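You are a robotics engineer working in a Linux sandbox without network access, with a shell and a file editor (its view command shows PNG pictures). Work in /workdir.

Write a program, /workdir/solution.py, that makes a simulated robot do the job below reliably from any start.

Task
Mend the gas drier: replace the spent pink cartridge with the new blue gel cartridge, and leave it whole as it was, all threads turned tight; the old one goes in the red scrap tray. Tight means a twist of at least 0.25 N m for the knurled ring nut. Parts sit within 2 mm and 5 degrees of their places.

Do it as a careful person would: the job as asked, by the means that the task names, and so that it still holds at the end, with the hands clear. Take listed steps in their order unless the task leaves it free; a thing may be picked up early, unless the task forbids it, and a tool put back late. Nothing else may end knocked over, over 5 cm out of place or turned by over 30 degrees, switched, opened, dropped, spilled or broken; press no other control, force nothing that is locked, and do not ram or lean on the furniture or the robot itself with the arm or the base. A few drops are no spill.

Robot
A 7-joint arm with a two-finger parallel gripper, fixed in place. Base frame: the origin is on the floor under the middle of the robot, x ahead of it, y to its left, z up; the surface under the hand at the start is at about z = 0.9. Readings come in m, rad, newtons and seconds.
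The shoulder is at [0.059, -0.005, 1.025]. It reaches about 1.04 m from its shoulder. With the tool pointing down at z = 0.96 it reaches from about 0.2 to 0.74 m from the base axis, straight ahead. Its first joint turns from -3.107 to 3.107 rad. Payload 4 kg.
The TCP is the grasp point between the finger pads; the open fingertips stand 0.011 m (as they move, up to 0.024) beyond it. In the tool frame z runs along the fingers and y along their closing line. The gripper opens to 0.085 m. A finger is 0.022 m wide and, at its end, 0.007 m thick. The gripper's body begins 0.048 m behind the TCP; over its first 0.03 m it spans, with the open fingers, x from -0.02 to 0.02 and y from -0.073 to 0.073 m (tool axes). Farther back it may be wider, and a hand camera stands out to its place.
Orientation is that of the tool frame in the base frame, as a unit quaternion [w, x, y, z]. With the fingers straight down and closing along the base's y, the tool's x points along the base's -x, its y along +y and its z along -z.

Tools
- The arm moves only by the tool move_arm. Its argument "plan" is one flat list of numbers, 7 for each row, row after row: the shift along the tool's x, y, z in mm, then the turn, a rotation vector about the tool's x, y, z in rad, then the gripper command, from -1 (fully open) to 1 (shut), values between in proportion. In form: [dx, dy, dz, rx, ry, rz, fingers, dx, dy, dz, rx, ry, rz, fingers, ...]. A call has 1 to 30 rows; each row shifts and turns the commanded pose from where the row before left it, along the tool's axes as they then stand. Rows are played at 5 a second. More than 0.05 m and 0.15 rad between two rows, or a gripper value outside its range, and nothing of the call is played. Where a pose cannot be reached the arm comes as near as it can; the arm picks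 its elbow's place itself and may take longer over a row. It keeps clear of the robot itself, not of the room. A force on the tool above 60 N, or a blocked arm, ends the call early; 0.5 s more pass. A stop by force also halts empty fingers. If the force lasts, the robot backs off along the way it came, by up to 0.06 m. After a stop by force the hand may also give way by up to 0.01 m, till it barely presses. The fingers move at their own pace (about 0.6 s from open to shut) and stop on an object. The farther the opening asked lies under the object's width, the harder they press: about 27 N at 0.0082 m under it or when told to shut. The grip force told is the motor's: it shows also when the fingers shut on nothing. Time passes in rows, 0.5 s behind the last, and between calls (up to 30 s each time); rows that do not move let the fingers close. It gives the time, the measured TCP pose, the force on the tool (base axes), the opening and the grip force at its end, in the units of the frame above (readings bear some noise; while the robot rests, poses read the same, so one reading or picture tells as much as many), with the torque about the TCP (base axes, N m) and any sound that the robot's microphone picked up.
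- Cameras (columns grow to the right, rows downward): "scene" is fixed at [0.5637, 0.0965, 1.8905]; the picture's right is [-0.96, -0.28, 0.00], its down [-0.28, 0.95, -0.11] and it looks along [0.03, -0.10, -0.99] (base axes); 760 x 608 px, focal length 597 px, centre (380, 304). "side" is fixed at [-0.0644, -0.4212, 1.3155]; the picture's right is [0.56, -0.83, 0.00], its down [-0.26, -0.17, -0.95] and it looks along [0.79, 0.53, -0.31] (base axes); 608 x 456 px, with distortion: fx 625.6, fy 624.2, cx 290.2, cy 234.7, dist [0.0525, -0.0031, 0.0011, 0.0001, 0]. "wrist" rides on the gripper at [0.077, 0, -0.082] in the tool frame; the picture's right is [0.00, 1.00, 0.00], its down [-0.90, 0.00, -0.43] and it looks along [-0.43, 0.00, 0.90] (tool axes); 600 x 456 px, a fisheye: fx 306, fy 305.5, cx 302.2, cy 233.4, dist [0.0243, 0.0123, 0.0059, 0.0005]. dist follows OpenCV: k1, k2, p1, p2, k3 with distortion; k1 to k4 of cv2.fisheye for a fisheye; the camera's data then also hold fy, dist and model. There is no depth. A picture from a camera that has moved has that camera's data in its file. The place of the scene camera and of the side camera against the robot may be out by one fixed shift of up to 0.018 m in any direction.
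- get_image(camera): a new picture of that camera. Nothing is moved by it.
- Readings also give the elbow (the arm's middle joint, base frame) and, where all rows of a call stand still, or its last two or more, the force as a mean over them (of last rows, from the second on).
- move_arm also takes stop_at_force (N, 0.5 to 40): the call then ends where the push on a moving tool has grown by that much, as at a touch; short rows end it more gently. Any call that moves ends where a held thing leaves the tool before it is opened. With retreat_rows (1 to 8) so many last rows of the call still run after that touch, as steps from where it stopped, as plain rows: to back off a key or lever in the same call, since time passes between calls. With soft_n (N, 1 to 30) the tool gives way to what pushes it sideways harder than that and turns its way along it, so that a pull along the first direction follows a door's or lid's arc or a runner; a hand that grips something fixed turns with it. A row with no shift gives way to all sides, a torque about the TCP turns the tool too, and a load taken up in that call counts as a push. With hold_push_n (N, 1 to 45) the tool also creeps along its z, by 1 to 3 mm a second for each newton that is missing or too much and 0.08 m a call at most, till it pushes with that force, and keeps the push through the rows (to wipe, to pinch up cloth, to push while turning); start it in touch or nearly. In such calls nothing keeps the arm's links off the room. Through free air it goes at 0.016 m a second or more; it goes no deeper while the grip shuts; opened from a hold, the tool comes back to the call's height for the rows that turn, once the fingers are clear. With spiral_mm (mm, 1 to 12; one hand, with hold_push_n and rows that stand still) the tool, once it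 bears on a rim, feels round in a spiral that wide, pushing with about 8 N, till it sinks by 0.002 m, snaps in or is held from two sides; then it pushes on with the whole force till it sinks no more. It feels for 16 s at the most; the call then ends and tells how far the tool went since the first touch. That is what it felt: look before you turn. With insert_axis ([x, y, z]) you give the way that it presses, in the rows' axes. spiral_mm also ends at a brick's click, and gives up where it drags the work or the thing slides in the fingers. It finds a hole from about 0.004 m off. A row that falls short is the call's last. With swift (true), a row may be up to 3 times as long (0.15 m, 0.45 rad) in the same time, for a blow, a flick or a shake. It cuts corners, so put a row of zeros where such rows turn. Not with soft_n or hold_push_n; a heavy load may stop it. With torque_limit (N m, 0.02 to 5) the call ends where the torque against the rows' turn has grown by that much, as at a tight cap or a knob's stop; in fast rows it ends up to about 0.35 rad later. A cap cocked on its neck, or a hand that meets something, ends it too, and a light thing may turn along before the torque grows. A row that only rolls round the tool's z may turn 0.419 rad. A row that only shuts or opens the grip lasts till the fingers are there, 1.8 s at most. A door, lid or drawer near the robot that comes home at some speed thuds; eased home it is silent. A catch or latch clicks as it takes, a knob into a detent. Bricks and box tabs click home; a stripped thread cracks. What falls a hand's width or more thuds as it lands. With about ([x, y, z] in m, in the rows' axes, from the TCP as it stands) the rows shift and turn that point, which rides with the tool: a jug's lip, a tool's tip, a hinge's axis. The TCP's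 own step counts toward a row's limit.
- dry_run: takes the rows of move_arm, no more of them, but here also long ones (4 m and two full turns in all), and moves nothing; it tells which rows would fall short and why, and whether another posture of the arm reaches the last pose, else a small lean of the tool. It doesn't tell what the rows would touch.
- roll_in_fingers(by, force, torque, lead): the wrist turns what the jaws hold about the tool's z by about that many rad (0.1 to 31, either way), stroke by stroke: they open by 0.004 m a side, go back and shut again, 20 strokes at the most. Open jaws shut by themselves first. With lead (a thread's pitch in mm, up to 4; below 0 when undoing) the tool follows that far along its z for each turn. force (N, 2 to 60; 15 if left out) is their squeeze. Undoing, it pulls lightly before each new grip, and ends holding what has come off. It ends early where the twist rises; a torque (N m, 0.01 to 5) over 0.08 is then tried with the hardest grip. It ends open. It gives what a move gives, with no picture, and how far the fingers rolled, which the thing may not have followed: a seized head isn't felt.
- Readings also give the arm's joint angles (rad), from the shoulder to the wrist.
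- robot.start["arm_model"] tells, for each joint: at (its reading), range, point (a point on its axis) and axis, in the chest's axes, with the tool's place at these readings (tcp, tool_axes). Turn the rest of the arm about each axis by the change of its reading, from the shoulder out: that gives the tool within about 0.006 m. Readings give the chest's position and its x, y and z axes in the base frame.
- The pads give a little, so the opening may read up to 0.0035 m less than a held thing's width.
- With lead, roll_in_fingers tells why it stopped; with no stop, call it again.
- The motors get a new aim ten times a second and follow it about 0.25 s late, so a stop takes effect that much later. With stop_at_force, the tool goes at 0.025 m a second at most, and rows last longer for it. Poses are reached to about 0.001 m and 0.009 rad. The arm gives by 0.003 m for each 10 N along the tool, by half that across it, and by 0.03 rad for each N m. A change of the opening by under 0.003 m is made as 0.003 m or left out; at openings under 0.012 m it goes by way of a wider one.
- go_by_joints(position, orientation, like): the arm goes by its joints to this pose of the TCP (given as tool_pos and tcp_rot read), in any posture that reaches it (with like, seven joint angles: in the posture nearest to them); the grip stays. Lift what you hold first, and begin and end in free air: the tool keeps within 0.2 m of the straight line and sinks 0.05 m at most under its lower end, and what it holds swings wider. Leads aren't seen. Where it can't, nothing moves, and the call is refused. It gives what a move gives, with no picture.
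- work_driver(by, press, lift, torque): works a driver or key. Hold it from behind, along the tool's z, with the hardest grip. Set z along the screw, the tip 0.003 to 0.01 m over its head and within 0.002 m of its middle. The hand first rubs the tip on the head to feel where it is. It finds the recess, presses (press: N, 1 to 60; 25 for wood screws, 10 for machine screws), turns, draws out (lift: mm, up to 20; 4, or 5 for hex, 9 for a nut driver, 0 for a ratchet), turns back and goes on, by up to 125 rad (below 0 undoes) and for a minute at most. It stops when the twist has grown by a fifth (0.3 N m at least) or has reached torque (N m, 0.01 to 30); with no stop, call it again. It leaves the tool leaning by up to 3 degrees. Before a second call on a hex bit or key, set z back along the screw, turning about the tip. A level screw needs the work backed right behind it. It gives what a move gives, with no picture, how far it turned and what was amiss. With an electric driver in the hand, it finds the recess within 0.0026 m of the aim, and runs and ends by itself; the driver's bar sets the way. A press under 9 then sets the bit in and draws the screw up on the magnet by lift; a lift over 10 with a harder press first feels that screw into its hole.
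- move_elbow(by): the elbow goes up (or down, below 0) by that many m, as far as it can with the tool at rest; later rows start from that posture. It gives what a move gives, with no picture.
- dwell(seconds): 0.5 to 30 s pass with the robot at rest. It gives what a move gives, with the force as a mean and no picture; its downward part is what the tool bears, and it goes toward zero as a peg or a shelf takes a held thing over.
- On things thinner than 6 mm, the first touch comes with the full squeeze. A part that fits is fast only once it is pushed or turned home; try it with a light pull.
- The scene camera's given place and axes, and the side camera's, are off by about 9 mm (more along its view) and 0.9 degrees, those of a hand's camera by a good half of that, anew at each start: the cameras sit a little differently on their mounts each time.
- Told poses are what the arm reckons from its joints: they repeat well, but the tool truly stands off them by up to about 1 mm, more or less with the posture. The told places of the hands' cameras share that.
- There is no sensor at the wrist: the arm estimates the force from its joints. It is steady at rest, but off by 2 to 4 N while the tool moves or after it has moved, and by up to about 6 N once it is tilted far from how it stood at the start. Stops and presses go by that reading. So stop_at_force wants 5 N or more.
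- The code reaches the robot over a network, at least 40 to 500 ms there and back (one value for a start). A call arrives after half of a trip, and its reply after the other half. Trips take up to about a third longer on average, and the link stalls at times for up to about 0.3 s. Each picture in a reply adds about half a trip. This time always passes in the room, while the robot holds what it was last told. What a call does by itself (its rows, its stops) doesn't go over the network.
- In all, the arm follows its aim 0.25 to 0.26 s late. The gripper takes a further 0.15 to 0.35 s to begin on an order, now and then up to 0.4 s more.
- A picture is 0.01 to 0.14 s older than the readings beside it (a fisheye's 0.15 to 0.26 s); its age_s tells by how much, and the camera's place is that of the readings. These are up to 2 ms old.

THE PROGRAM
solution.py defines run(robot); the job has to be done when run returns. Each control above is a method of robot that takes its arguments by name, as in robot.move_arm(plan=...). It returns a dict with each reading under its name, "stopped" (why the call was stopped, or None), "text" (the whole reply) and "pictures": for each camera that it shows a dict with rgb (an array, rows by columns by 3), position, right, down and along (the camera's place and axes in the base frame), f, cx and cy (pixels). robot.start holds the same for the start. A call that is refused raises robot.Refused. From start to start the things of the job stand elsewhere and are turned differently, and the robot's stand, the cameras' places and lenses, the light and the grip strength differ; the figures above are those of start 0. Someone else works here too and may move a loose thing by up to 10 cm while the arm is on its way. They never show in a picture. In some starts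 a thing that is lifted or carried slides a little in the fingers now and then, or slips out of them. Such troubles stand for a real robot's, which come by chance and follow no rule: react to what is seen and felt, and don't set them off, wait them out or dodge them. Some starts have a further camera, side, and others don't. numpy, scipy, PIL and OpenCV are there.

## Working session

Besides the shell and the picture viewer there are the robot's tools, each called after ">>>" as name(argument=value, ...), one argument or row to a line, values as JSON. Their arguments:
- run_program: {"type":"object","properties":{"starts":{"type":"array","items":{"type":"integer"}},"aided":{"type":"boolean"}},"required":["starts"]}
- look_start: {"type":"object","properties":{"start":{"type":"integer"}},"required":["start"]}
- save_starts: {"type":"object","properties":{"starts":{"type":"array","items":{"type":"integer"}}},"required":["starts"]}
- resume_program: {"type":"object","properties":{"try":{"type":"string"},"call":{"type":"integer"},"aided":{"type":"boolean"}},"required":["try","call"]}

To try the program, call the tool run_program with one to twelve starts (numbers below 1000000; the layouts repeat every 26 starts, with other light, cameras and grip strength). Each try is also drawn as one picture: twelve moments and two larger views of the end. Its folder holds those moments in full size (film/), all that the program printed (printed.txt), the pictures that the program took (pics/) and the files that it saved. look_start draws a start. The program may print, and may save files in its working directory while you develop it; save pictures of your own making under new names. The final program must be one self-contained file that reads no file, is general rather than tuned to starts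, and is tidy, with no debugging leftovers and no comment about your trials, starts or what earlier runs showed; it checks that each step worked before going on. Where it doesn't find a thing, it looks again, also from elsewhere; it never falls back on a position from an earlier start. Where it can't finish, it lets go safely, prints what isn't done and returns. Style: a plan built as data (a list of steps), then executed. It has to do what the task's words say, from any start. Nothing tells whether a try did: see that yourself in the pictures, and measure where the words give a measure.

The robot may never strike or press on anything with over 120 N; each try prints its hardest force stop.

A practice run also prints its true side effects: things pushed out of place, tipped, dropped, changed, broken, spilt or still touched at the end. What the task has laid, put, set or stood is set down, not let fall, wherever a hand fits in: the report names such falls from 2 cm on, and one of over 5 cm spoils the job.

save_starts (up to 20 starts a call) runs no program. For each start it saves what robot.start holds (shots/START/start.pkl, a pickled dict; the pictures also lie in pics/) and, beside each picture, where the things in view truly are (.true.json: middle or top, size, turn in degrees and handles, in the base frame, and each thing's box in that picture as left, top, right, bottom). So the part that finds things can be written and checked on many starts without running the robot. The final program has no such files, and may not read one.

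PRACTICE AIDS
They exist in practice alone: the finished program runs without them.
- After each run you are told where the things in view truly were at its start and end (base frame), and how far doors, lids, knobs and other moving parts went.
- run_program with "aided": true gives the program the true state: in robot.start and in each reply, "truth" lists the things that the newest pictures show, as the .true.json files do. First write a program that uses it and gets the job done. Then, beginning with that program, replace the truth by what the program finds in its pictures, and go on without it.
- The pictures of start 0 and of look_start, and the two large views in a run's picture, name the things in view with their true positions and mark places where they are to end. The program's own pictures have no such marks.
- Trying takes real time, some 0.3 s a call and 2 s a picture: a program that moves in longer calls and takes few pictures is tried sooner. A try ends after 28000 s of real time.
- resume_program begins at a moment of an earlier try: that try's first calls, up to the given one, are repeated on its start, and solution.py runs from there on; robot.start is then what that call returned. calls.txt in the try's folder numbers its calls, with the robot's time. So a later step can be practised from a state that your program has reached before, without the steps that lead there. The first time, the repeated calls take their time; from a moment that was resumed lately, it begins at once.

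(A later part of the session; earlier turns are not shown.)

>>> resume_program(
  try="009_start0",
  call=317,
  aided=true,
)

```text
start 0: the program ran to its end; ended at 568 s after 26 calls; force stops 0; side effects: gd nut is still touched; picture: runs/010_start0/film.png
truly, at the start (base frame, m): gas drier base middle [0.588, 0.004, 0.926], turned -90.0 degrees; blue gel cartridge middle [0.553, -0.29, 0.942], turned -1.0 degrees; dust cap middle [0.588, -0.016, 1.02], turned -90.0 degrees; guard bell middle [0.588, -0.016, 0.993], turned -90.0 degrees; knurled ring nut middle [0.588, -0.016, 0.948], turned -90.0 degrees; spent pink cartridge middle [0.588, -0.016, 0.978], turned -90.0 degrees; scrap top [0.658, 0.242, 0.904], turned -108.0 degrees
truly, at the end (base frame, m): gas drier base middle [0.59, 0.007, 0.926], turned -91.0 degrees; blue gel cartridge middle [0.589, -0.013, 0.978], turned -3.0 degrees; dust cap middle [0.59, -0.013, 1.02], turned -90.0 degrees; guard bell middle [0.59, -0.013, 0.993], turned -91.0 degrees; knurled ring nut middle [0.589, -0.013, 0.948], turned -59.0 degrees; spent pink cartridge middle [0.659, 0.24, 0.946], turned -89.0 degrees; scrap top [0.658, 0.242, 0.904], turned -108.0 degrees; red scrap tray middle [0.658, 0.242, 0.917], turned -108.0 degrees; leaflet middle [0.916, -0.036, 1.033], turned -99.0 degrees
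-1.76]
     TRUTH nut[589, -13, 948]y-64t0 bell[590, -13, 993]y-91t0 base[590, 7, 926]y-91t0
undo       t=559.8 p=[ 0.5884 -0.0122  0.9542] e=[-0.8 -0.  -0.5] er=[ 0.    -0.003 -0.005] h=-55 F=[-1.8, -1.4, -1.3] T=[-0.13, 0.07, -0.58] o=0.0578 g=25.9 mean force: [-2.0, -1.53, -1.2]
     TRUTH nut[589, -13, 948]y-64t0 bell[590, -13, 993]y-91t0 base[590, 7, 926]y-91t0
undo       t=561.1 p=[ 0.5885 -0.0124  0.9542] e=[-0.6 -0.2 -0.5] er=[-0.001 -0.002 -0.008] h=-53 F=[-0.7, -1.5, -1.3] T=[0.06, -0.1, -0.73] o=0.0571 g=25.3 mean force: [-1.17, -1.63, -1.62]
     TRUTH nut[589, -13, 948]y-64t0 bell[590, -13, 993]y-91t0 base[590, 7, 926]y-91t0
undo       t=562.5 p=[ 0.5887 -0.0121  0.9541] e=[-0.3  0.2 -0.6] er=[-0.002 -0.001 -0.012] h=-52 F=[-0.2, -3.3, -1.7] T=[-0.07, 0.07, -0.88] o=0.0571 g=24.7 mean force: [-0.23, -3.01, -1.17]
     TRUTH nut[589, -13, 948]y-64t0 bell[590, -13, 993]y-91t0 base[590, 7, 926]y-91t0
undo       t=563.8 p=[ 0.5887 -0.0122  0.9541] e=[-0.3  0.1 -0.6] er=[-0.001 -0.004 -0.015] h=-50 F=[0.5, -1.7, -0.4] T=[0.11, -0.34, -0.6] o=0.0571 g=25.0 mean force: [0.39, -1.36, 0.61]
     TRUTH nut[589, -13, 948]y-63t0 bell[590, -13, 993]y-91t0 base[590, 7, 926]y-91t0
undo       t=565.2 p=[ 0.5886 -0.0122  0.9541] e=[-0.3  0.2 -0.6] er=[-0.003 -0.002 -0.017] h=-49 F=[0.7, -1.7, 0.7] T=[-0.2, 0.2, -1.06] o=0.0571 g=25.0 mean force: [1.65, -1.88, 0.18]
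     TRUTH nut[589, -13, 948]y-63t0 bell[590, -13, 993]y-91t0 base[590, 7, 926]y-91t0
undo       t=566.6 p=[ 0.5886 -0.0122  0.954 ] e=[-0.2  0.3 -0.7] er=[ 0.001  0.002 -0.006] h=-47 F=[-0.1, -1.7, 0.8] T=[0.04, 0.24, -0.8] o=0.0578 g=25.0 mean force: [-0.17, -2.09, 1.36]
     TRUTH nut[589, -13, 948]y-61t0 bell[590, -13, 993]y-91t0 base[590, 7, 926]y-91t0
undo       t=567.9 p=[ 0.5886 -0.0123  0.954 ] e=[-0.1  0.3 -0.7] er=[ 0.002  0.002 -0.005] h=-46 F=[-1.2, -1.4, -0.2] T=[0.13, -0.21, -0.22] o=0.0578 g=24.7 mean force: [-0.44, -0.72, 0.3]
     TRUTH nut[589, -13, 948]y-60t0 bell[590, -13, 993]y-91t0 base[590, 7, 926]y-91t0
t: 567.9
tool_pos: [0.5886, -0.0123, 0.954]
tcp_rot: [0.171, 0.828, -0.351, 0.403]
wrist_force: [-1.2, -1.4, -0.2]
mean force: [-0.44, -0.72, 0.3]
wrist_torque: [0.13, -0.21, -0.22]
opening: 0.0578
grip_force: 24.7
joint angles: [1.007, 0.618, 0.845, 2.002, 0.937, 0.454, -1.972]
elbow: [0.1991, 0.205, 1.365]
joints allow a turn about the tool's z of: [2.967, -5.236]
chest position: [-0.0001, -0.0, 1.0248]
chest axes: [[1.0, 0.0, 0.0001], [0.0, 1.0, 0.0], [-0.0001, 0.0, 1.0]]
```

```bash
cd /workdir; cat runs/010*/printed.txt | sed -E "s/p=\[[^]]*\]//; s/bell\[[^b]*//; s/ mean force.*//" | paste - - | cut -c1-230 | head -28
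```

```text
           t=533.0  e=[ 0.1 -0.2 -0.2] er=[-0.001  0.     0.007] h=-49 F=[-0.1, -2.3, -1.4] T=[0.34, -0.33, 0.58] o=0.0571 g=27.3	     TRUTH nut[591, -14, 948]y-59t0 base[590, 6, 926]y-89t0
turn       t=534.3  e=[ 0.  -0.3 -0.2] er=[0.    0.001 0.021] h=-50 F=[0.6, -4.7, -1.4] T=[0.21, -0.27, 0.69] o=0.0571 g=26.6	     TRUTH nut[591, -14, 948]y-59t0 base[590, 6, 926]y-89t0
turn       t=535.7  e=[-0.  -0.2 -0.2] er=[0.003 0.003 0.029] h=-52 F=[0.1, -4.0, -0.4] T=[-0.02, 0.04, 0.45] o=0.0571 g=26.5	     TRUTH nut[591, -14, 948]y-60t0 base[590, 6, 926]y-90t0
turn       t=537.0  e=[-0.1 -0.3 -0.1] er=[0.004 0.004 0.033] h=-53 F=[-0.5, -3.0, -1.0] T=[-0.02, -0.11, 0.6] o=0.0571 g=27.1	     TRUTH nut[590, -14, 948]y-61t0 base[590, 6, 926]y-90t0
turn       t=538.4  e=[-0.2 -0.2 -0.2] er=[0.005 0.005 0.03 ] h=-55 F=[0.5, -3.5, -0.5] T=[0.02, 0.27, 0.61] o=0.0578 g=26.7	     TRUTH nut[590, -14, 948]y-62t0 base[590, 6, 926]y-90t0
turn       t=539.8  e=[-0.4 -0.3 -0.2] er=[0.002 0.004 0.035] h=-56 F=[0.1, -2.5, -0.2] T=[0.06, -0.2, 0.65] o=0.0578 g=27.0	     TRUTH nut[590, -14, 948]y-63t0 base[590, 6, 926]y-90t0
turn       t=541.1  e=[-0.6 -0.4 -0.2] er=[0.006 0.007 0.034] h=-58 F=[0.9, -2.9, -0.3] T=[0.25, 0.08, 0.62] o=0.0578 g=26.5	     TRUTH nut[590, -14, 948]y-63t0 base[590, 6, 926]y-90t0
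turn       t=542.5  e=[-0.6 -0.6 -0.3] er=[0.002 0.003 0.035] h=-59 F=[1.5, -3.3, -1.0] T=[0.08, 0.07, 0.54] o=0.0581 g=26.7	     TRUTH nut[590, -13, 948]y-63t0 base[590, 7, 926]y-90t0
turn       t=543.9  e=[-0.8 -0.5 -0.3] er=[0.003 0.005 0.024] h=-61 F=[0.5, -3.8, -0.8] T=[0.16, 0.24, 0.56] o=0.0581 g=26.8	     TRUTH nut[590, -13, 948]y-64t0 base[590, 7, 926]y-91t0
turn       t=545.2  e=[-0.8 -0.8 -0.3] er=[0.004 0.009 0.028] h=-62 F=[0.4, -3.4, 1.1] T=[0.09, 0.51, -0.06] o=0.0581 g=27.3	     TRUTH nut[589, -13, 948]y-64t0 base[590, 7, 926]y-91t0
turn       t=546.6  e=[-0.8 -0.9 -0.4] er=[-0.003  0.     0.03 ] h=-64 F=[-0.5, -4.6, -0.1] T=[0.08, 0.11, 0.47] o=0.0581 g=26.5	     TRUTH nut[589, -13, 948]y-64t0 base[590, 7, 926]y-91t0
grip       t=548.6  e=[-0.7 -0.8 -0.4] er=[-0.001  0.001  0.028] h=-64 F=[2.2, -0.7, -1.1] T=[-0.01, 0.14, -0.35] o=0.0719 g=0.0	           t=549.9  e=[-0.8 -0.9 -0.4] er=[-0.001  0.001  0.028] h=-64 F=[2.4, -0.7, -1.3] T=[-0.03, 
     TRUTH nut[589, -13, 948]y-64t0 base[590, 7, 926]y-91t0	grip       t=551.6  e=[-0.9 -0.8 -0.4] er=[-0.003  0.     0.03 ] h=-64 F=[1.6, 0.5, 0.0] T=[-0.13, 0.45, -0.7] o=0.0581 g=26.9
undo       t=553.0  e=[-0.8 -0.8 -0.5] er=[-0.003  0.     0.003] h=-62 F=[2.1, -4.0, -1.7] T=[-0.15, -0.1, -0.54] o=0.0581 g=25.9	     TRUTH nut[589, -13, 948]y-64t0 base[590, 7, 926]y-91t0
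undo       t=554.3  e=[-0.8 -0.7 -0.5] er=[-0.002 -0.001 -0.014] h=-61 F=[1.3, -3.3, -0.8] T=[-0.11, 0.13, -0.97] o=0.0581 g=26.0	     TRUTH nut[589, -13, 948]y-64t0 base[590, 7, 926]y-91t0
undo       t=555.7  e=[-1.  -0.1 -0.5] er=[-0.004 -0.    -0.008] h=-59 F=[-0.9, -2.7, -0.6] T=[0.04, 0.0, -0.71] o=0.0581 g=27.2	     TRUTH nut[589, -13, 948]y-64t0 base[590, 7, 926]y-91t0
undo       t=557.0  e=[-0.8 -0.2 -0.5] er=[-0.001 -0.001 -0.012] h=-58 F=[-1.7, -3.1, -1.8] T=[0.08, -0.14, -0.55] o=0.0581 g=26.2	     TRUTH nut[589, -13, 948]y-64t0 base[590, 7, 926]y-91t0
undo       t=558.4  e=[-0.7 -0.3 -0.5] er=[ 0.001 -0.001 -0.005] h=-56 F=[-1.8, -2.6, -2.0] T=[-0.17, -0.25, -0.43] o=0.0578 g=25.6	     TRUTH nut[589, -13, 948]y-64t0 base[590, 7, 926]y-91t0
undo       t=559.8  e=[-0.8 -0.  -0.5] er=[ 0.    -0.003 -0.005] h=-55 F=[-1.8, -1.4, -1.3] T=[-0.13, 0.07, -0.58] o=0.0578 g=25.9	     TRUTH nut[589, -13, 948]y-64t0 base[590, 7, 926]y-91t0
undo       t=561.1  e=[-0.6 -0.2 -0.5] er=[-0.001 -0.002 -0.008] h=-53 F=[-0.7, -1.5, -1.3] T=[0.06, -0.1, -0.73] o=0.0571 g=25.3	     TRUTH nut[589, -13, 948]y-64t0 base[590, 7, 926]y-91t0
undo       t=562.5  e=[-0.3  0.2 -0.6] er=[-0.002 -0.001 -0.012] h=-52 F=[-0.2, -3.3, -1.7] T=[-0.07, 0.07, -0.88] o=0.0571 g=24.7	     TRUTH nut[589, -13, 948]y-64t0 base[590, 7, 926]y-91t0
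undo       t=563.8  e=[-0.3  0.1 -0.6] er=[-0.001 -0.004 -0.015] h=-50 F=[0.5, -1.7, -0.4] T=[0.11, -0.34, -0.6] o=0.0571 g=25.0	     TRUTH nut[589, -13, 948]y-63t0 base[590, 7, 926]y-91t0
undo       t=565.2  e=[-0.3  0.2 -0.6] er=[-0.003 -0.002 -0.017] h=-49 F=[0.7, -1.7, 0.7] T=[-0.2, 0.2, -1.06] o=0.0571 g=25.0	     TRUTH nut[589, -13, 948]y-63t0 base[590, 7, 926]y-91t0
undo       t=566.6  e=[-0.2  0.3 -0.7] er=[ 0.001  0.002 -0.006] h=-47 F=[-0.1, -1.7, 0.8] T=[0.04, 0.24, -0.8] o=0.0578 g=25.0	     TRUTH nut[589, -13, 948]y-61t0 base[590, 7, 926]y-91t0
undo       t=567.9  e=[-0.1  0.3 -0.7] er=[ 0.002  0.002 -0.005] h=-46 F=[-1.2, -1.4, -0.2] T=[0.13, -0.21, -0.22] o=0.0578 g=24.7	     TRUTH nut[589, -13, 948]y-60t0 base[590, 7, 926]y-91t0
t: 567.9	tool_pos: [0.5886, -0.0123, 0.954]
tcp_rot: [0.171, 0.828, -0.351, 0.403]	wrist_force: [-1.2, -1.4, -0.2]
mean force: [-0.44, -0.72, 0.3]	wrist_torque: [0.13, -0.21, -0.22]
```

```bash
cd /workdir; cat > motion.py <<'EOF'
import numpy as np, pickle
from scipy.spatial.transform import Rotation
np.set_printoptions(precision=4,suppress=True,linewidth=170)
UP=np.array([0,0,1.0])
def wrap(a): return (a+np.pi)%(2*np.pi)-np.pi
def attitude(heading, lean):
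    return Rotation.from_euler('ZYX',[heading,-lean,np.pi]).as_matrix()
def at(xy,z): return np.array([xy[0],xy[1],z],float)
class Arm:
    def __init__(self,robot):
        self.robot,self.reply=robot,robot.start
        self.shoulder=np.array([0.06,0,1.025]); self.upper,self.fore,self.hand=0.4208,0.3143,0.3095
        self.fingers=-1.0
        self.heading=self.bearing(self.reply['tool_pos'])+self.reply['joint angles'][6]
        self.adopt()
    def bearing(self,p): return np.arctan2(p[1]-self.shoulder[1],p[0]-self.shoulder[0])
    def measured(self):
        w,x,y,z=self.reply['tcp_rot']
        return np.array(self.reply['tool_pos']),Rotation.from_quat([x,y,z,w]).as_matrix()
    def adopt(self,share=1.0):
        p,R=self.measured()
        if share<1:
            p=self.pos+share*(p-self.pos)
            R=Rotation.from_rotvec(share*Rotation.from_matrix(R@self.rot.T).as_rotvec()).as_matrix()@self.rot
        self.pos,self.rot=p,R
        self.heading+=wrap(np.arctan2(R[0,1],-R[1,1])-self.heading); self.lean=np.arctan2(R[2,0],-R[2,2])
    def ease(self,p,heading,lean):
        R=attitude(heading,lean); d=p-self.hand*R[:,2]-self.shoulder; D=np.linalg.norm(d); a,b=self.upper,self.fore
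        if not a-b<D<a+b: return -1.0-abs(D-a)
        elbow=np.pi-np.arccos((a*a+b*b-D*D)/(2*a*b))
        rise=np.arcsin(d[2]/D)-np.arccos((D*D+b*b-a*a)/(2*D*b))
        f=np.r_[np.cos(rise)*d[:2]/np.linalg.norm(d[:2]),np.sin(rise)]
        bend=np.arccos(f@R[:,2]); hinge=np.cross(f,R[:,2])
        roll=np.arctan2(hinge@R[:,0],-hinge@R[:,1])
        return min(2.53-elbow,elbow-0.3,2.04-bend,bend-0.25,3.05-abs(roll))
    def play(self,poses,**kw):
        rows=[];p,R=self.pos,self.rot
        for P,Q in poses:
            rows.append([*(R.T@(P-p)*1000),*Rotation.from_matrix(R.T@Q).as_rotvec(),self.fingers]);p,R=P,Q
        for i in range(0,len(rows),30):
            self.reply=self.robot.move_arm(plan=[float(x) for r in rows[i:i+30] for x in r],**kw)
            if self.reply['stopped']: break
        self.pos,self.rot=p,R
    def go(self,p,heading=None,lean=None,step=0.035,turn=0.13,**kw):
        heading=self.heading if heading is None else heading; lean=self.lean if lean is None else lean
        pol=lambda p,h,l: np.array([self.bearing(p),np.linalg.norm((p-self.shoulder)[:2]),p[2],h,l])
        a,b=pol(self.pos,self.heading,self.lean),pol(p,heading,lean); d=b-a
        n=int(np.ceil(max(np.linalg.norm([d[0]*max(a[1],b[1]),d[1],d[2]])/step,np.hypot(d[3],d[4])/turn,0.5)))
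        w=np.r_[0.5,np.ones(n-1),0.4,0.1]; poses=[]
        for f in np.cumsum(w)/w.sum():
            az,r,z,h,l=a+f*d
            poses.append((at(self.shoulder[:2]+r*np.array([np.cos(az),np.sin(az)]),z),attitude(h,l)))
        self.play(poses+poses[-1:],**kw); self.heading,self.lean=heading,lean
        e=self.measured()[0]-self.pos
        bad=self.reply['stopped'] or 'out of reach' in self.reply['text']
        print(f"  go t={self.reply['t']} {p} h={np.degrees(heading):.0f} l={np.degrees(lean):.0f} e={np.round(e*1e3,1)} ease={self.ease(p,heading,lean):.2f} J={self.reply['joint angles']} o={self.reply['opening']}",[x for x in self.reply['text'].split('\n') if 'reach' in x or 'stopped' in x or 'sound' in x or 'heard' in x] or '')
        self.adopt(1.0 if bad or np.linalg.norm(e)>0.002 else 0.5); 
        if not bad: self.heading,self.lean=heading,lean
        return not bad
    def jaws(self,width):
        self.fingers=1-2*width/0.085
        self.reply=self.robot.move_arm(plan=[0,0,0,0,0,0,self.fingers]); return self.reply['opening']
    def best_heading(self,pts,lean):
        az=self.bearing(pts[0])
        rel=max(np.radians(np.arange(0,-70,-5)),key=lambda r:min(0.35,*(self.ease(p,az+r,lean) for p in pts))+0.01*r)
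        return az+rel
EOF
cat > solution.py <<'EOF'
import sys; sys.path.insert(0,'/workdir')
from motion import *
def run(robot):
    a=Arm(robot); log=[]; T={}
    def upd(r):
        T.update({t['name']:t for t in r.get('truth',[])})
    def pic(tag,cam='wrist'):
        r=robot.get_image(camera=cam); upd(r)
        log.append(dict(tag=tag,cam=cam,pic=r['pictures'][cam],truth=dict(T),tool=a.measured(),opening=a.reply['opening']))
    C=lambda n:np.array(T[n]['centre'])
    upd(robot.start)
    L=np.radians(25); rad=np.radians
    c=C('knurled ring nut'); az=a.bearing(c)
    a.go(at(a.shoulder[:2]+0.45*np.array([np.cos(az),np.sin(az)]),1.25),az-0.3,L)
    pic('survey');pic('survey','scene')
    d=np.linalg.norm((c-a.shoulder)[:2])
    for rel,lean,z,r in ((60,25,1.10,0),(0,25,1.15,0),(-70,25,1.075,0),(-60,52,1.08,0),(-30,25,1.06,0)):
        c=C('knurled ring nut')
        a.go(at(c,z),az+rad(rel),rad(lean)); pic('calib')
    B='blue gel cartridge'
    for k in range(2):
        a.go(at(a.pos,1.09))
        for z in (1.09,1.04,1.015):
            b=C(B); h=a.best_heading([at(b,0.97),at(b,1.09)],L)
            a.go(at(b,z),h,L); pic('blue'); print('BLUE',b,C(B),T[B]['tilt'])
        b=C(B)
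        if T[B]['tilt']>10: break
        a.go(at(b,0.969),step=0.01); print('grip',a.jaws(0),a.reply['grip_force'])
        def rel(tag):
            upd(a.reply);p,R=a.measured();print('HELD',tag,np.round((C(B)-p)*1e3),T[B]['tilt'],a.reply['opening'])
        rel('grip'); a.go(at(b,1.0)); rel('lift'); a.go(at(b,1.125));rel('lift'); pic('held')
        c=C('knurled ring nut')
        a.go(at(c,1.125),a.best_heading([at(c,1.125)],L));rel('carry'); pic('held')
        a.go(at(b,1.125),h);rel('carry')
        a.go(at(b,0.99));rel('lower'); pic('held')
        a.go(at(b,0.96),step=0.003,stop_at_force=6); rel('set'); a.jaws(0.085); a.adopt()
    a.go(at(a.pos,1.09)); pic('end')
    pickle.dump(log,open('log.pkl','wb'))
EOF
python3 - <<'EOF'
import sys; sys.path.insert(0,'/workdir')
from motion import *
class R: start=pickle.load(open('/workdir/shots/0/start.pkl','rb'))
a=Arm(R)
for lean in (25,35,45):
  for z in (0.93,1.02,1.13):
    print(lean,z,[(d,round(np.degrees(h:=a.best_heading([p:=np.array([0.06+d,0,z])],np.radians(lean)))),round(float(a.ease(p,h,np.radians(lean))),2)) for d in (0.3,0.35,0.4,0.5,0.6,0.7,0.75,0.8,0.85)])
for d in (0.41,0.47,0.55,0.6,0.64):
    print(d,[(r,round(float(a.ease(np.array([0.06+d,0,0.957]),np.radians(r),np.radians(52))),2)) for r in range(-120,1,10)])
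EOF
```

```text
25 0.93 [(0.3, -65, 0.27), (0.35, -60, 0.37), (0.4, -40, 0.37), (0.5, -35, 0.37), (0.6, -20, 0.36), (0.7, 0, 0.47), (0.75, 0, 0.59), (0.8, 0, 0.38), (0.85, 0, -1.32)]
25 1.02 [(0.3, -45, 0.36), (0.35, -10, 0.35), (0.4, 0, 0.4), (0.5, 0, 0.44), (0.6, 0, 0.53), (0.7, 0, 0.71), (0.75, 0, 0.5), (0.8, 0, 0.06), (0.85, 0, -1.35)]
25 1.13 [(0.3, 0, 0.58), (0.35, 0, 0.66), (0.4, 0, 0.75), (0.5, 0, 0.78), (0.6, 0, 0.87), (0.7, 0, 0.43), (0.75, 0, -0.05), (0.8, 0, -1.35), (0.85, 0, -1.4)]
35 0.93 [(0.3, -65, 0.24), (0.35, -65, 0.36), (0.4, -50, 0.35), (0.5, -40, 0.38), (0.6, -35, 0.36), (0.7, -30, 0.41), (0.75, -20, 0.37), (0.8, 0, 0.36), (0.85, 0, 0.4)]
35 1.02 [(0.3, -60, 0.38), (0.35, -45, 0.37), (0.4, -25, 0.35), (0.5, -25, 0.36), (0.6, -20, 0.36), (0.7, 0, 0.37), (0.75, 0, 0.46), (0.8, 0, 0.56), (0.85, 0, 0.15)]
35 1.13 [(0.3, 0, 0.44), (0.35, 0, 0.5), (0.4, 0, 0.54), (0.5, 0, 0.51), (0.6, 0, 0.56), (0.7, 0, 0.69), (0.75, 0, 0.52), (0.8, 0, 0.13), (0.85, 0, -1.34)]
45 0.93 [(0.3, -65, 0.22), (0.35, -65, 0.33), (0.4, -60, 0.4), (0.5, -35, 0.38), (0.6, -35, 0.36), (0.7, -35, 0.4), (0.75, -35, 0.44), (0.8, -30, 0.42), (0.85, -25, 0.43)]
45 1.02 [(0.3, -65, 0.37), (0.35, -55, 0.37), (0.4, -45, 0.37), (0.5, -30, 0.39), (0.6, -30, 0.38), (0.7, -30, 0.43), (0.75, -25, 0.4), (0.8, -20, 0.4), (0.85, 0, 0.35)]
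45 1.13 [(0.3, -30, 0.37), (0.35, -10, 0.35), (0.4, -10, 0.36), (0.5, -15, 0.36), (0.6, -15, 0.36), (0.7, -5, 0.36), (0.75, 0, 0.42), (0.8, 0, 0.53), (0.85, 0, 0.24)]
0.41 [(-120, 0.27), (-110, 0.38), (-100, 0.49), (-90, 0.59), (-80, 0.6), (-70, 0.56), (-60, 0.43), (-50, 0.3), (-40, 0.18), (-30, 0.06), (-20, -0.03), (-10, -0.1), (0, -0.12)]
0.47 [(-120, 0.16), (-110, 0.29), (-100, 0.42), (-90, 0.56), (-80, 0.69), (-70, 0.71), (-60, 0.59), (-50, 0.45), (-40, 0.33), (-30, 0.22), (-20, 0.13), (-10, 0.07), (0, -0.09)]
0.55 [(-120, -0.07), (-110, 0.13), (-100, 0.31), (-90, 0.47), (-80, 0.64), (-70, 0.79), (-60, 0.83), (-50, 0.69), (-40, 0.54), (-30, 0.4), (-20, 0.27), (-10, 0.17), (0, -0.09)]
0.6 [(-120, -1.34), (-110, -0.09), (-100, 0.2), (-90, 0.4), (-80, 0.59), (-70, 0.76), (-60, 0.86), (-50, 0.69), (-40, 0.53), (-30, 0.37), (-20, 0.22), (-10, 0.1), (0, -0.09)]
0.64 [(-120, -1.38), (-110, -1.35), (-100, -0.18), (-90, 0.32), (-80, 0.53), (-70, 0.73), (-60, 0.88), (-50, 0.7), (-40, 0.52), (-30, 0.35), (-20, 0.19), (-10, 0.05), (0, -0.09)]
```

>>> run_program(
  starts=[1,2,3,4,5,7,15,16,18,19,21,24],
  aided=true,
)

```text
start 1: the program ran to its end; ended at 96 s after 53 calls; force stops 0; side effects: none; picture: runs/011_start1/film.png
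truly, at the start (base frame, m): gas drier base middle [0.483, -0.426, 0.926], turned -162.0 degrees; blue gel cartridge middle [0.318, -0.636, 0.942], turned 105.0 degrees; dust cap middle [0.464, -0.433, 1.02], turned -162.0 degrees; guard bell middle [0.464, -0.433, 0.993], turned -162.0 degrees; knurled ring nut middle [0.464, -0.433, 0.948], turned -162.0 degrees; spent pink cartridge middle [0.464, -0.433, 0.978], turned -162.0 degrees; scrap top [0.703, -0.195, 0.904], turned -132.0 degrees
truly, at the end (base frame, m): gas drier base middle [0.483, -0.426, 0.926], turned -162.0 degrees; blue gel cartridge middle [0.319, -0.637, 0.942], turned 103.0 degrees; dust cap middle [0.464, -0.433, 1.02], turned -162.0 degrees; guard bell middle [0.464, -0.433, 0.993], turned -162.0 degrees; knurled ring nut middle [0.464, -0.433, 0.948], turned -162.0 degrees; spent pink cartridge middle [0.464, -0.433, 0.978], turned -162.0 degrees; scrap top [0.703, -0.195, 0.904], turned -132.0 degrees; leaflet middle [0.685, -0.593, 1.033], turned -136.0 degrees
e=0.52 J=[-1.148, 0.665, 0.075, 1.25, -0.07, 0.792, 0.044] o=0.0296 ["stopped in row 12: the force on the tool changed by as much as was asked; the commanded pose now lies on the row's line, as far along as the tool got"]
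HELD set [  0.  -1. -26.] 0 0.0296
  go t=61.6 [ 0.3177 -0.6363  1.09  ] h=-68 l=25 e=[ 1.  -0.4  0.1] ease=0.66 J=[-1.141, 0.613, 0.094, 0.951, -0.065, 1.145, 0.037] o=0.0853 
  go t=63.4 [ 0.318 -0.637  1.09 ] h=-68 l=25 e=[ 0.4 -0.3  0. ] ease=0.65 J=[-1.143, 0.614, 0.094, 0.949, -0.065, 1.145, 0.037] o=0.0853 
BLUE [ 0.318 -0.637  0.943] [ 0.318 -0.637  0.942] 0
  go t=66.0 [ 0.318 -0.637  1.04 ] h=-68 l=25 e=[ 0.   0.  -0.4] ease=0.74 J=[-1.14, 0.623, 0.093, 1.096, -0.072, 0.99, 0.04] o=0.0853 
BLUE [ 0.318 -0.637  0.942] [ 0.318 -0.637  0.942] 0
  go t=68.3 [ 0.318 -0.637  1.015] h=-68 l=25 e=[0.  0.  0.3] ease=0.67 J=[-1.14, 0.635, 0.093, 1.154, -0.073, 0.922, 0.044] o=0.0853 
BLUE [ 0.318 -0.637  0.942] [ 0.318 -0.637  0.942] 0
  go t=71.4 [ 0.318 -0.637  0.969] h=-68 l=25 e=[ 0.2  0.  -0.3] ease=0.54 J=[-1.143, 0.667, 0.084, 1.248, -0.082, 0.794, 0.063] o=0.0853 
grip 0.0296 42.7
HELD grip [ -0.   0. -27.] 0 0.0296
  go t=75.2 [ 0.318 -0.637  1.   ] h=-68 l=25 e=[-0.3  0.1  0.4] ease=0.62 J=[-1.147, 0.641, 0.086, 1.194, -0.084, 0.871, 0.063] o=0.0296 
HELD lift [  0.  -0. -26.] 0 0.0296
  go t=77.5 [ 0.318 -0.637  1.125] h=-68 l=25 e=[-0.8  0.3  0.1] ease=0.53 J=[-1.143, 0.613, 0.11, 0.841, -0.084, 1.251, 0.038] o=0.0296 
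HELD lift [  1.  -0. -26.] 0 0.0296
  go t=81.2 [ 0.464 -0.433  1.125] h=-47 l=25 e=[-0.3  0.2  0.1] ease=0.84 J=[-0.815, 0.356, 0.01, 1.26, -0.007, 1.089, 0.005] o=0.0296 
HELD carry [  0.  -0. -26.] 0 0.0296
  go t=84.9 [ 0.318 -0.637  1.125] h=-68 l=25 e=[ 0.6 -0.7 -0.4] ease=0.53 J=[-1.143, 0.623, 0.105, 0.826, -0.073, 1.262, 0.035] o=0.0296 
HELD carry [  0.  -0. -27.] 0 0.0296
  go t=87.2 [ 0.318 -0.637  0.99 ] h=-68 l=25 e=[ 1.1 -0.3  0. ] ease=0.60 J=[-1.134, 0.653, 0.099, 1.204, -0.086, 0.853, 0.056] o=0.0296 
HELD lower [ -0.   0. -26.] 0 0.0296
  go t=91.3 [ 0.318 -0.637  0.96 ] h=-68 l=25 e=[ 0.4 -0.1  9.1] ease=0.52 J=[-1.14, 0.665, 0.093, 1.253, -0.096, 0.787, 0.066] o=0.0296 ["stopped in row 12: the force on the tool changed by as much as was asked; the commanded pose now lies on the row's line, as far along as the tool got"]
HELD set [  1.   0. -26.] 0 0.0296
  go t=95.7 [ 0.3182 -0.6372  1.09  ] h=-68 l=25 e=[1.2 0.3 0.4] ease=0.66 J=[-1.131, 0.613, 0.119, 0.953, -0.086, 1.143, 0.044] o=0.0853

start 2: the program ran to its end; ended at 82 s after 54 calls; force stops 0; side effects: none; picture: runs/011_start2/film.png
truly, at the start (base frame, m): gas drier base middle [0.527, -0.083, 0.926], turned -107.0 degrees; blue gel cartridge middle [0.681, -0.169, 0.942], turned -141.0 degrees; dust cap middle [0.521, -0.102, 1.02], turned -107.0 degrees; guard bell middle [0.521, -0.102, 0.993], turned -107.0 degrees; knurled ring nut middle [0.521, -0.102, 0.948], turned -107.0 degrees; spent pink cartridge middle [0.521, -0.102, 0.978], turned -107.0 degrees; scrap top [0.692, 0.147, 0.904], turned -85.0 degrees; red scrap tray middle [0.692, 0.147, 0.917], turned -85.0 degrees
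truly, at the end (base frame, m): gas drier base middle [0.527, -0.083, 0.926], turned -107.0 degrees; blue gel cartridge middle [0.68, -0.166, 0.942], turned -140.0 degrees; dust cap middle [0.521, -0.102, 1.02], turned -107.0 degrees; guard bell middle [0.521, -0.102, 0.993], turned -107.0 degrees; knurled ring nut middle [0.521, -0.102, 0.948], turned -107.0 degrees; spent pink cartridge middle [0.521, -0.102, 0.978], turned -107.0 degrees; scrap top [0.692, 0.147, 0.904], turned -85.0 degrees; red scrap tray middle [0.692, 0.147, 0.917], turned -85.0 degrees; leaflet middle [0.983, 0.037, 1.033], turned -79.0 degrees
3 J=[2.243, -0.831, 1.979, 1.461, 1.051, 0.995, -0.688] o=0.0296 ["stopped in row 11: the force on the tool changed by as much as was asked; the commanded pose now lies on the row's line, as far along as the tool got"]
HELD set [ -0.   0. -26.] 0 0.0296
  go t=53.9 [ 0.6811 -0.1685  1.09  ] h=-15 l=25 e=[-0.1  0.5  0.3] ease=0.80 J=[2.267, -0.747, 1.868, 1.183, 0.92, 1.279, -0.506] o=0.0847 
  go t=55.4 [ 0.681 -0.168  1.09 ] h=-15 l=25 e=[ 0.  -0.1  0.1] ease=0.80 J=[2.267, -0.747, 1.869, 1.183, 0.92, 1.279, -0.506] o=0.0847 
BLUE [ 0.681 -0.168  0.943] [ 0.681 -0.167  0.942] 0
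  go t=57.4 [ 0.681 -0.167  1.04 ] h=-15 l=25 e=[ 0.4  0.2 -0.1] ease=0.66 J=[2.246, -0.782, 1.895, 1.314, 0.967, 1.162, -0.583] o=0.0847 
BLUE [ 0.681 -0.167  0.942] [ 0.681 -0.167  0.942] 0
  go t=59.2 [ 0.681 -0.167  1.015] h=-15 l=25 e=[-0.4  0.1 -0.6] ease=0.58 J=[2.239, -0.801, 1.915, 1.37, 0.997, 1.107, -0.62] o=0.0847 
BLUE [ 0.681 -0.167  0.942] [ 0.681 -0.167  0.942] 0
  go t=61.8 [ 0.681 -0.167  0.969] h=-15 l=25 e=[ 0.7  0.1 -0.1] ease=0.46 J=[2.243, -0.841, 1.962, 1.454, 1.061, 1.012, -0.689] o=0.0847 
grip 0.0293 23.8
HELD grip [ -1.  -0. -27.] 0 0.0293
  go t=65.0 [ 0.681 -0.167  1.   ] h=-15 l=25 e=[ 0.2 -0.3  0.3] ease=0.54 J=[2.241, -0.808, 1.941, 1.398, 1.005, 1.07, -0.635] o=0.0293 
HELD lift [ -1.   0. -27.] 0 0.0293
  go t=67.1 [ 0.681 -0.167  1.125] h=-15 l=25 e=[ 0.  -0.5  0.4] ease=0.75 J=[2.295, -0.73, 1.854, 1.079, 0.901, 1.367, -0.456] o=0.0293 
HELD lift [ -1.   1. -26.] 0 0.0293
  go t=69.7 [ 0.521 -0.102  1.125] h=-12 l=25 e=[-0.2 -0.7 -1.1] ease=0.76 J=[1.702, -0.436, 1.438, 1.656, 0.658, 1.171, -0.555] o=0.0293 
HELD carry [ -1.   1. -27.] 0 0.0293
  go t=72.3 [ 0.681 -0.167  1.125] h=-15 l=25 e=[ 0.2  0.1 -0.1] ease=0.75 J=[2.297, -0.719, 1.876, 1.08, 0.878, 1.353, -0.449] o=0.0293 
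HELD carry [ -1.  -0. -27.] 0 0.0293
  go t=74.4 [ 0.681 -0.167  0.99 ] h=-15 l=25 e=[0.1 0.6 0.8] ease=0.51 J=[2.239, -0.812, 1.953, 1.421, 1.011, 1.038, -0.646] o=0.0293 
HELD lower [ -1.   0. -27.] 0 0.0293
  go t=77.7 [ 0.681 -0.167  0.96 ] h=-15 l=25 e=[-0.2  1.   9.2] ease=0.43 J=[2.244, -0.831, 1.976, 1.459, 1.044, 0.998, -0.679] o=0.0293 ["stopped in row 12: the force on the tool changed by as much as was asked; the commanded pose now lies on the row's line, as far along as the tool got"]
HELD set [ -1.   0. -26.] 0 0.0293
  go t=81.5 [ 0.6808 -0.1662  1.09  ] h=-15 l=25 e=[-0.2  0.1 -0.3] ease=0.80 J=[2.265, -0.745, 1.868, 1.19, 0.916, 1.274, -0.506] o=0.0847

start 3: the program ran to its end; ended at 74 s after 53 calls; force stops 0; side effects: none; picture: runs/011_start3/film.png
truly, at the start (base frame, m): gas drier base middle [0.627, -0.247, 0.926], turned -104.0 degrees; blue gel cartridge middle [0.507, -0.39, 0.942], turned -104.0 degrees; dust cap middle [0.622, -0.266, 1.02], turned -104.0 degrees; guard bell middle [0.622, -0.266, 0.993], turned -104.0 degrees; knurled ring nut middle [0.622, -0.266, 0.948], turned -104.0 degrees; spent pink cartridge middle [0.622, -0.266, 0.978], turned -104.0 degrees; scrap top [0.749, 0.033, 0.904], turned -96.0 degrees
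truly, at the end (base frame, m): gas drier base middle [0.627, -0.247, 0.926], turned -104.0 degrees; blue gel cartridge middle [0.503, -0.391, 0.942], turned -102.0 degrees; dust cap middle [0.622, -0.266, 1.02], turned -104.0 degrees; guard bell middle [0.622, -0.266, 0.993], turned -104.0 degrees; knurled ring nut middle [0.622, -0.266, 0.948], turned -104.0 degrees; spent pink cartridge middle [0.622, -0.266, 0.978], turned -104.0 degrees; scrap top [0.749, 0.033, 0.904], turned -96.0 degrees
e=0.35 J=[-0.654, 0.459, 0.093, 1.616, -0.07, 0.634, 0.054] o=0.0296 ["stopped in row 11: the force on the tool changed by as much as was asked; the commanded pose now lies on the row's line, as far along as the tool got"]
HELD set [ -1.  -0. -27.] 0 0.0296
  go t=48.6 [ 0.5064 -0.3896  1.09  ] h=-41 l=25 e=[ 0.3 -0.4  0.4] ease=0.74 J=[-0.644, 0.368, 0.113, 1.353, -0.056, 0.99, 0.038] o=0.0847 
  go t=50.0 [ 0.505 -0.39   1.09 ] h=-41 l=25 e=[ 0.3 -0.3 -0.1] ease=0.73 J=[-0.646, 0.365, 0.113, 1.356, -0.056, 0.988, 0.04] o=0.0847 
BLUE [ 0.505 -0.39   0.943] [ 0.505 -0.39   0.942] 0
  go t=51.7 [ 0.505 -0.39   1.04 ] h=-41 l=25 e=[-0.1  0.4 -0.1] ease=0.58 J=[-0.651, 0.386, 0.105, 1.492, -0.07, 0.824, 0.063] o=0.0847 
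BLUE [ 0.505 -0.39   0.942] [ 0.505 -0.39   0.942] 0
  go t=53.2 [ 0.505 -0.39   1.015] h=-41 l=25 e=[-0.4  0.3 -0.9] ease=0.51 J=[-0.646, 0.412, 0.108, 1.536, -0.07, 0.764, 0.052] o=0.0847 
BLUE [ 0.505 -0.39   0.942] [ 0.505 -0.39   0.942] 0
  go t=55.6 [ 0.505 -0.39   0.969] h=-41 l=25 e=[0.  0.2 0.4] ease=0.38 J=[-0.667, 0.457, 0.091, 1.62, -0.096, 0.634, 0.087] o=0.0847 
grip 0.0296 32.8
HELD grip [ -1.  -1. -27.] 0 0.0296
  go t=58.8 [ 0.505 -0.39   1.   ] h=-41 l=25 e=[0.1 0.1 0.2] ease=0.47 J=[-0.651, 0.422, 0.106, 1.571, -0.08, 0.714, 0.066] o=0.0296 
HELD lift [ -0.  -1. -27.] 0 0.0296
  go t=60.8 [ 0.505 -0.39   1.125] h=-41 l=25 e=[-0.5  0.5 -0.1] ease=0.84 J=[-0.641, 0.351, 0.127, 1.269, -0.066, 1.086, 0.049] o=0.0296 
HELD lift [ -0.  -2. -27.] 0 0.0296
  go t=63.3 [ 0.622 -0.266  1.125] h=-25 l=25 e=[-0.1 -0.1 -0.4] ease=0.84 J=[-0.422, 0.429, 0.038, 1.148, -0.024, 1.124, 0.014] o=0.0296 
HELD carry [  0.  -1. -27.] 0 0.0296
  go t=65.9 [ 0.505 -0.39   1.125] h=-41 l=25 e=[ 0.8 -0.1  0.6] ease=0.84 J=[-0.634, 0.354, 0.136, 1.262, -0.066, 1.089, 0.051] o=0.0296 
HELD carry [ -1.  -1. -27.] 0 0.0296
  go t=67.9 [ 0.505 -0.39   0.99 ] h=-41 l=25 e=[-0.3 -0.3 -0.1] ease=0.44 J=[-0.639, 0.433, 0.122, 1.59, -0.093, 0.684, 0.08] o=0.0296 
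HELD lower [ -1.  -1. -27.] 0 0.0296
  go t=70.7 [ 0.505 -0.39   0.96 ] h=-41 l=25 e=[-0.6 -0.   9.5] ease=0.35 J=[-0.641, 0.457, 0.12, 1.618, -0.096, 0.641, 0.084] o=0.0296 ["stopped in row 10: the force on the tool changed by as much as was asked; the commanded pose now lies on the row's line, as far along as the tool got"]
HELD set [ -0.  -1. -27.] 0 0.0296
  go t=74.3 [ 0.5045 -0.3901  1.09  ] h=-41 l=25 e=[-0.9  0.5  0.3] ease=0.74 J=[-0.635, 0.363, 0.138, 1.358, -0.084, 0.993, 0.066] o=0.0853

start 4: the program ran to its end; ended at 77 s after 53 calls; force stops 0; side effects: none; picture: runs/011_start4/film.png
truly, at the start (base frame, m): gas drier base middle [0.612, 0.0, 0.926], turned -25.0 degrees; blue gel cartridge middle [0.686, -0.282, 0.942], turned -51.0 degrees; dust cap middle [0.63, -0.008, 1.02], turned -25.0 degrees; guard bell middle [0.63, -0.008, 0.993], turned -25.0 degrees; knurled ring nut middle [0.63, -0.008, 0.948], turned -25.0 degrees; spent pink cartridge middle [0.63, -0.008, 0.978], turned -25.0 degrees; scrap top [0.784, 0.267, 0.904], turned -110.0 degrees
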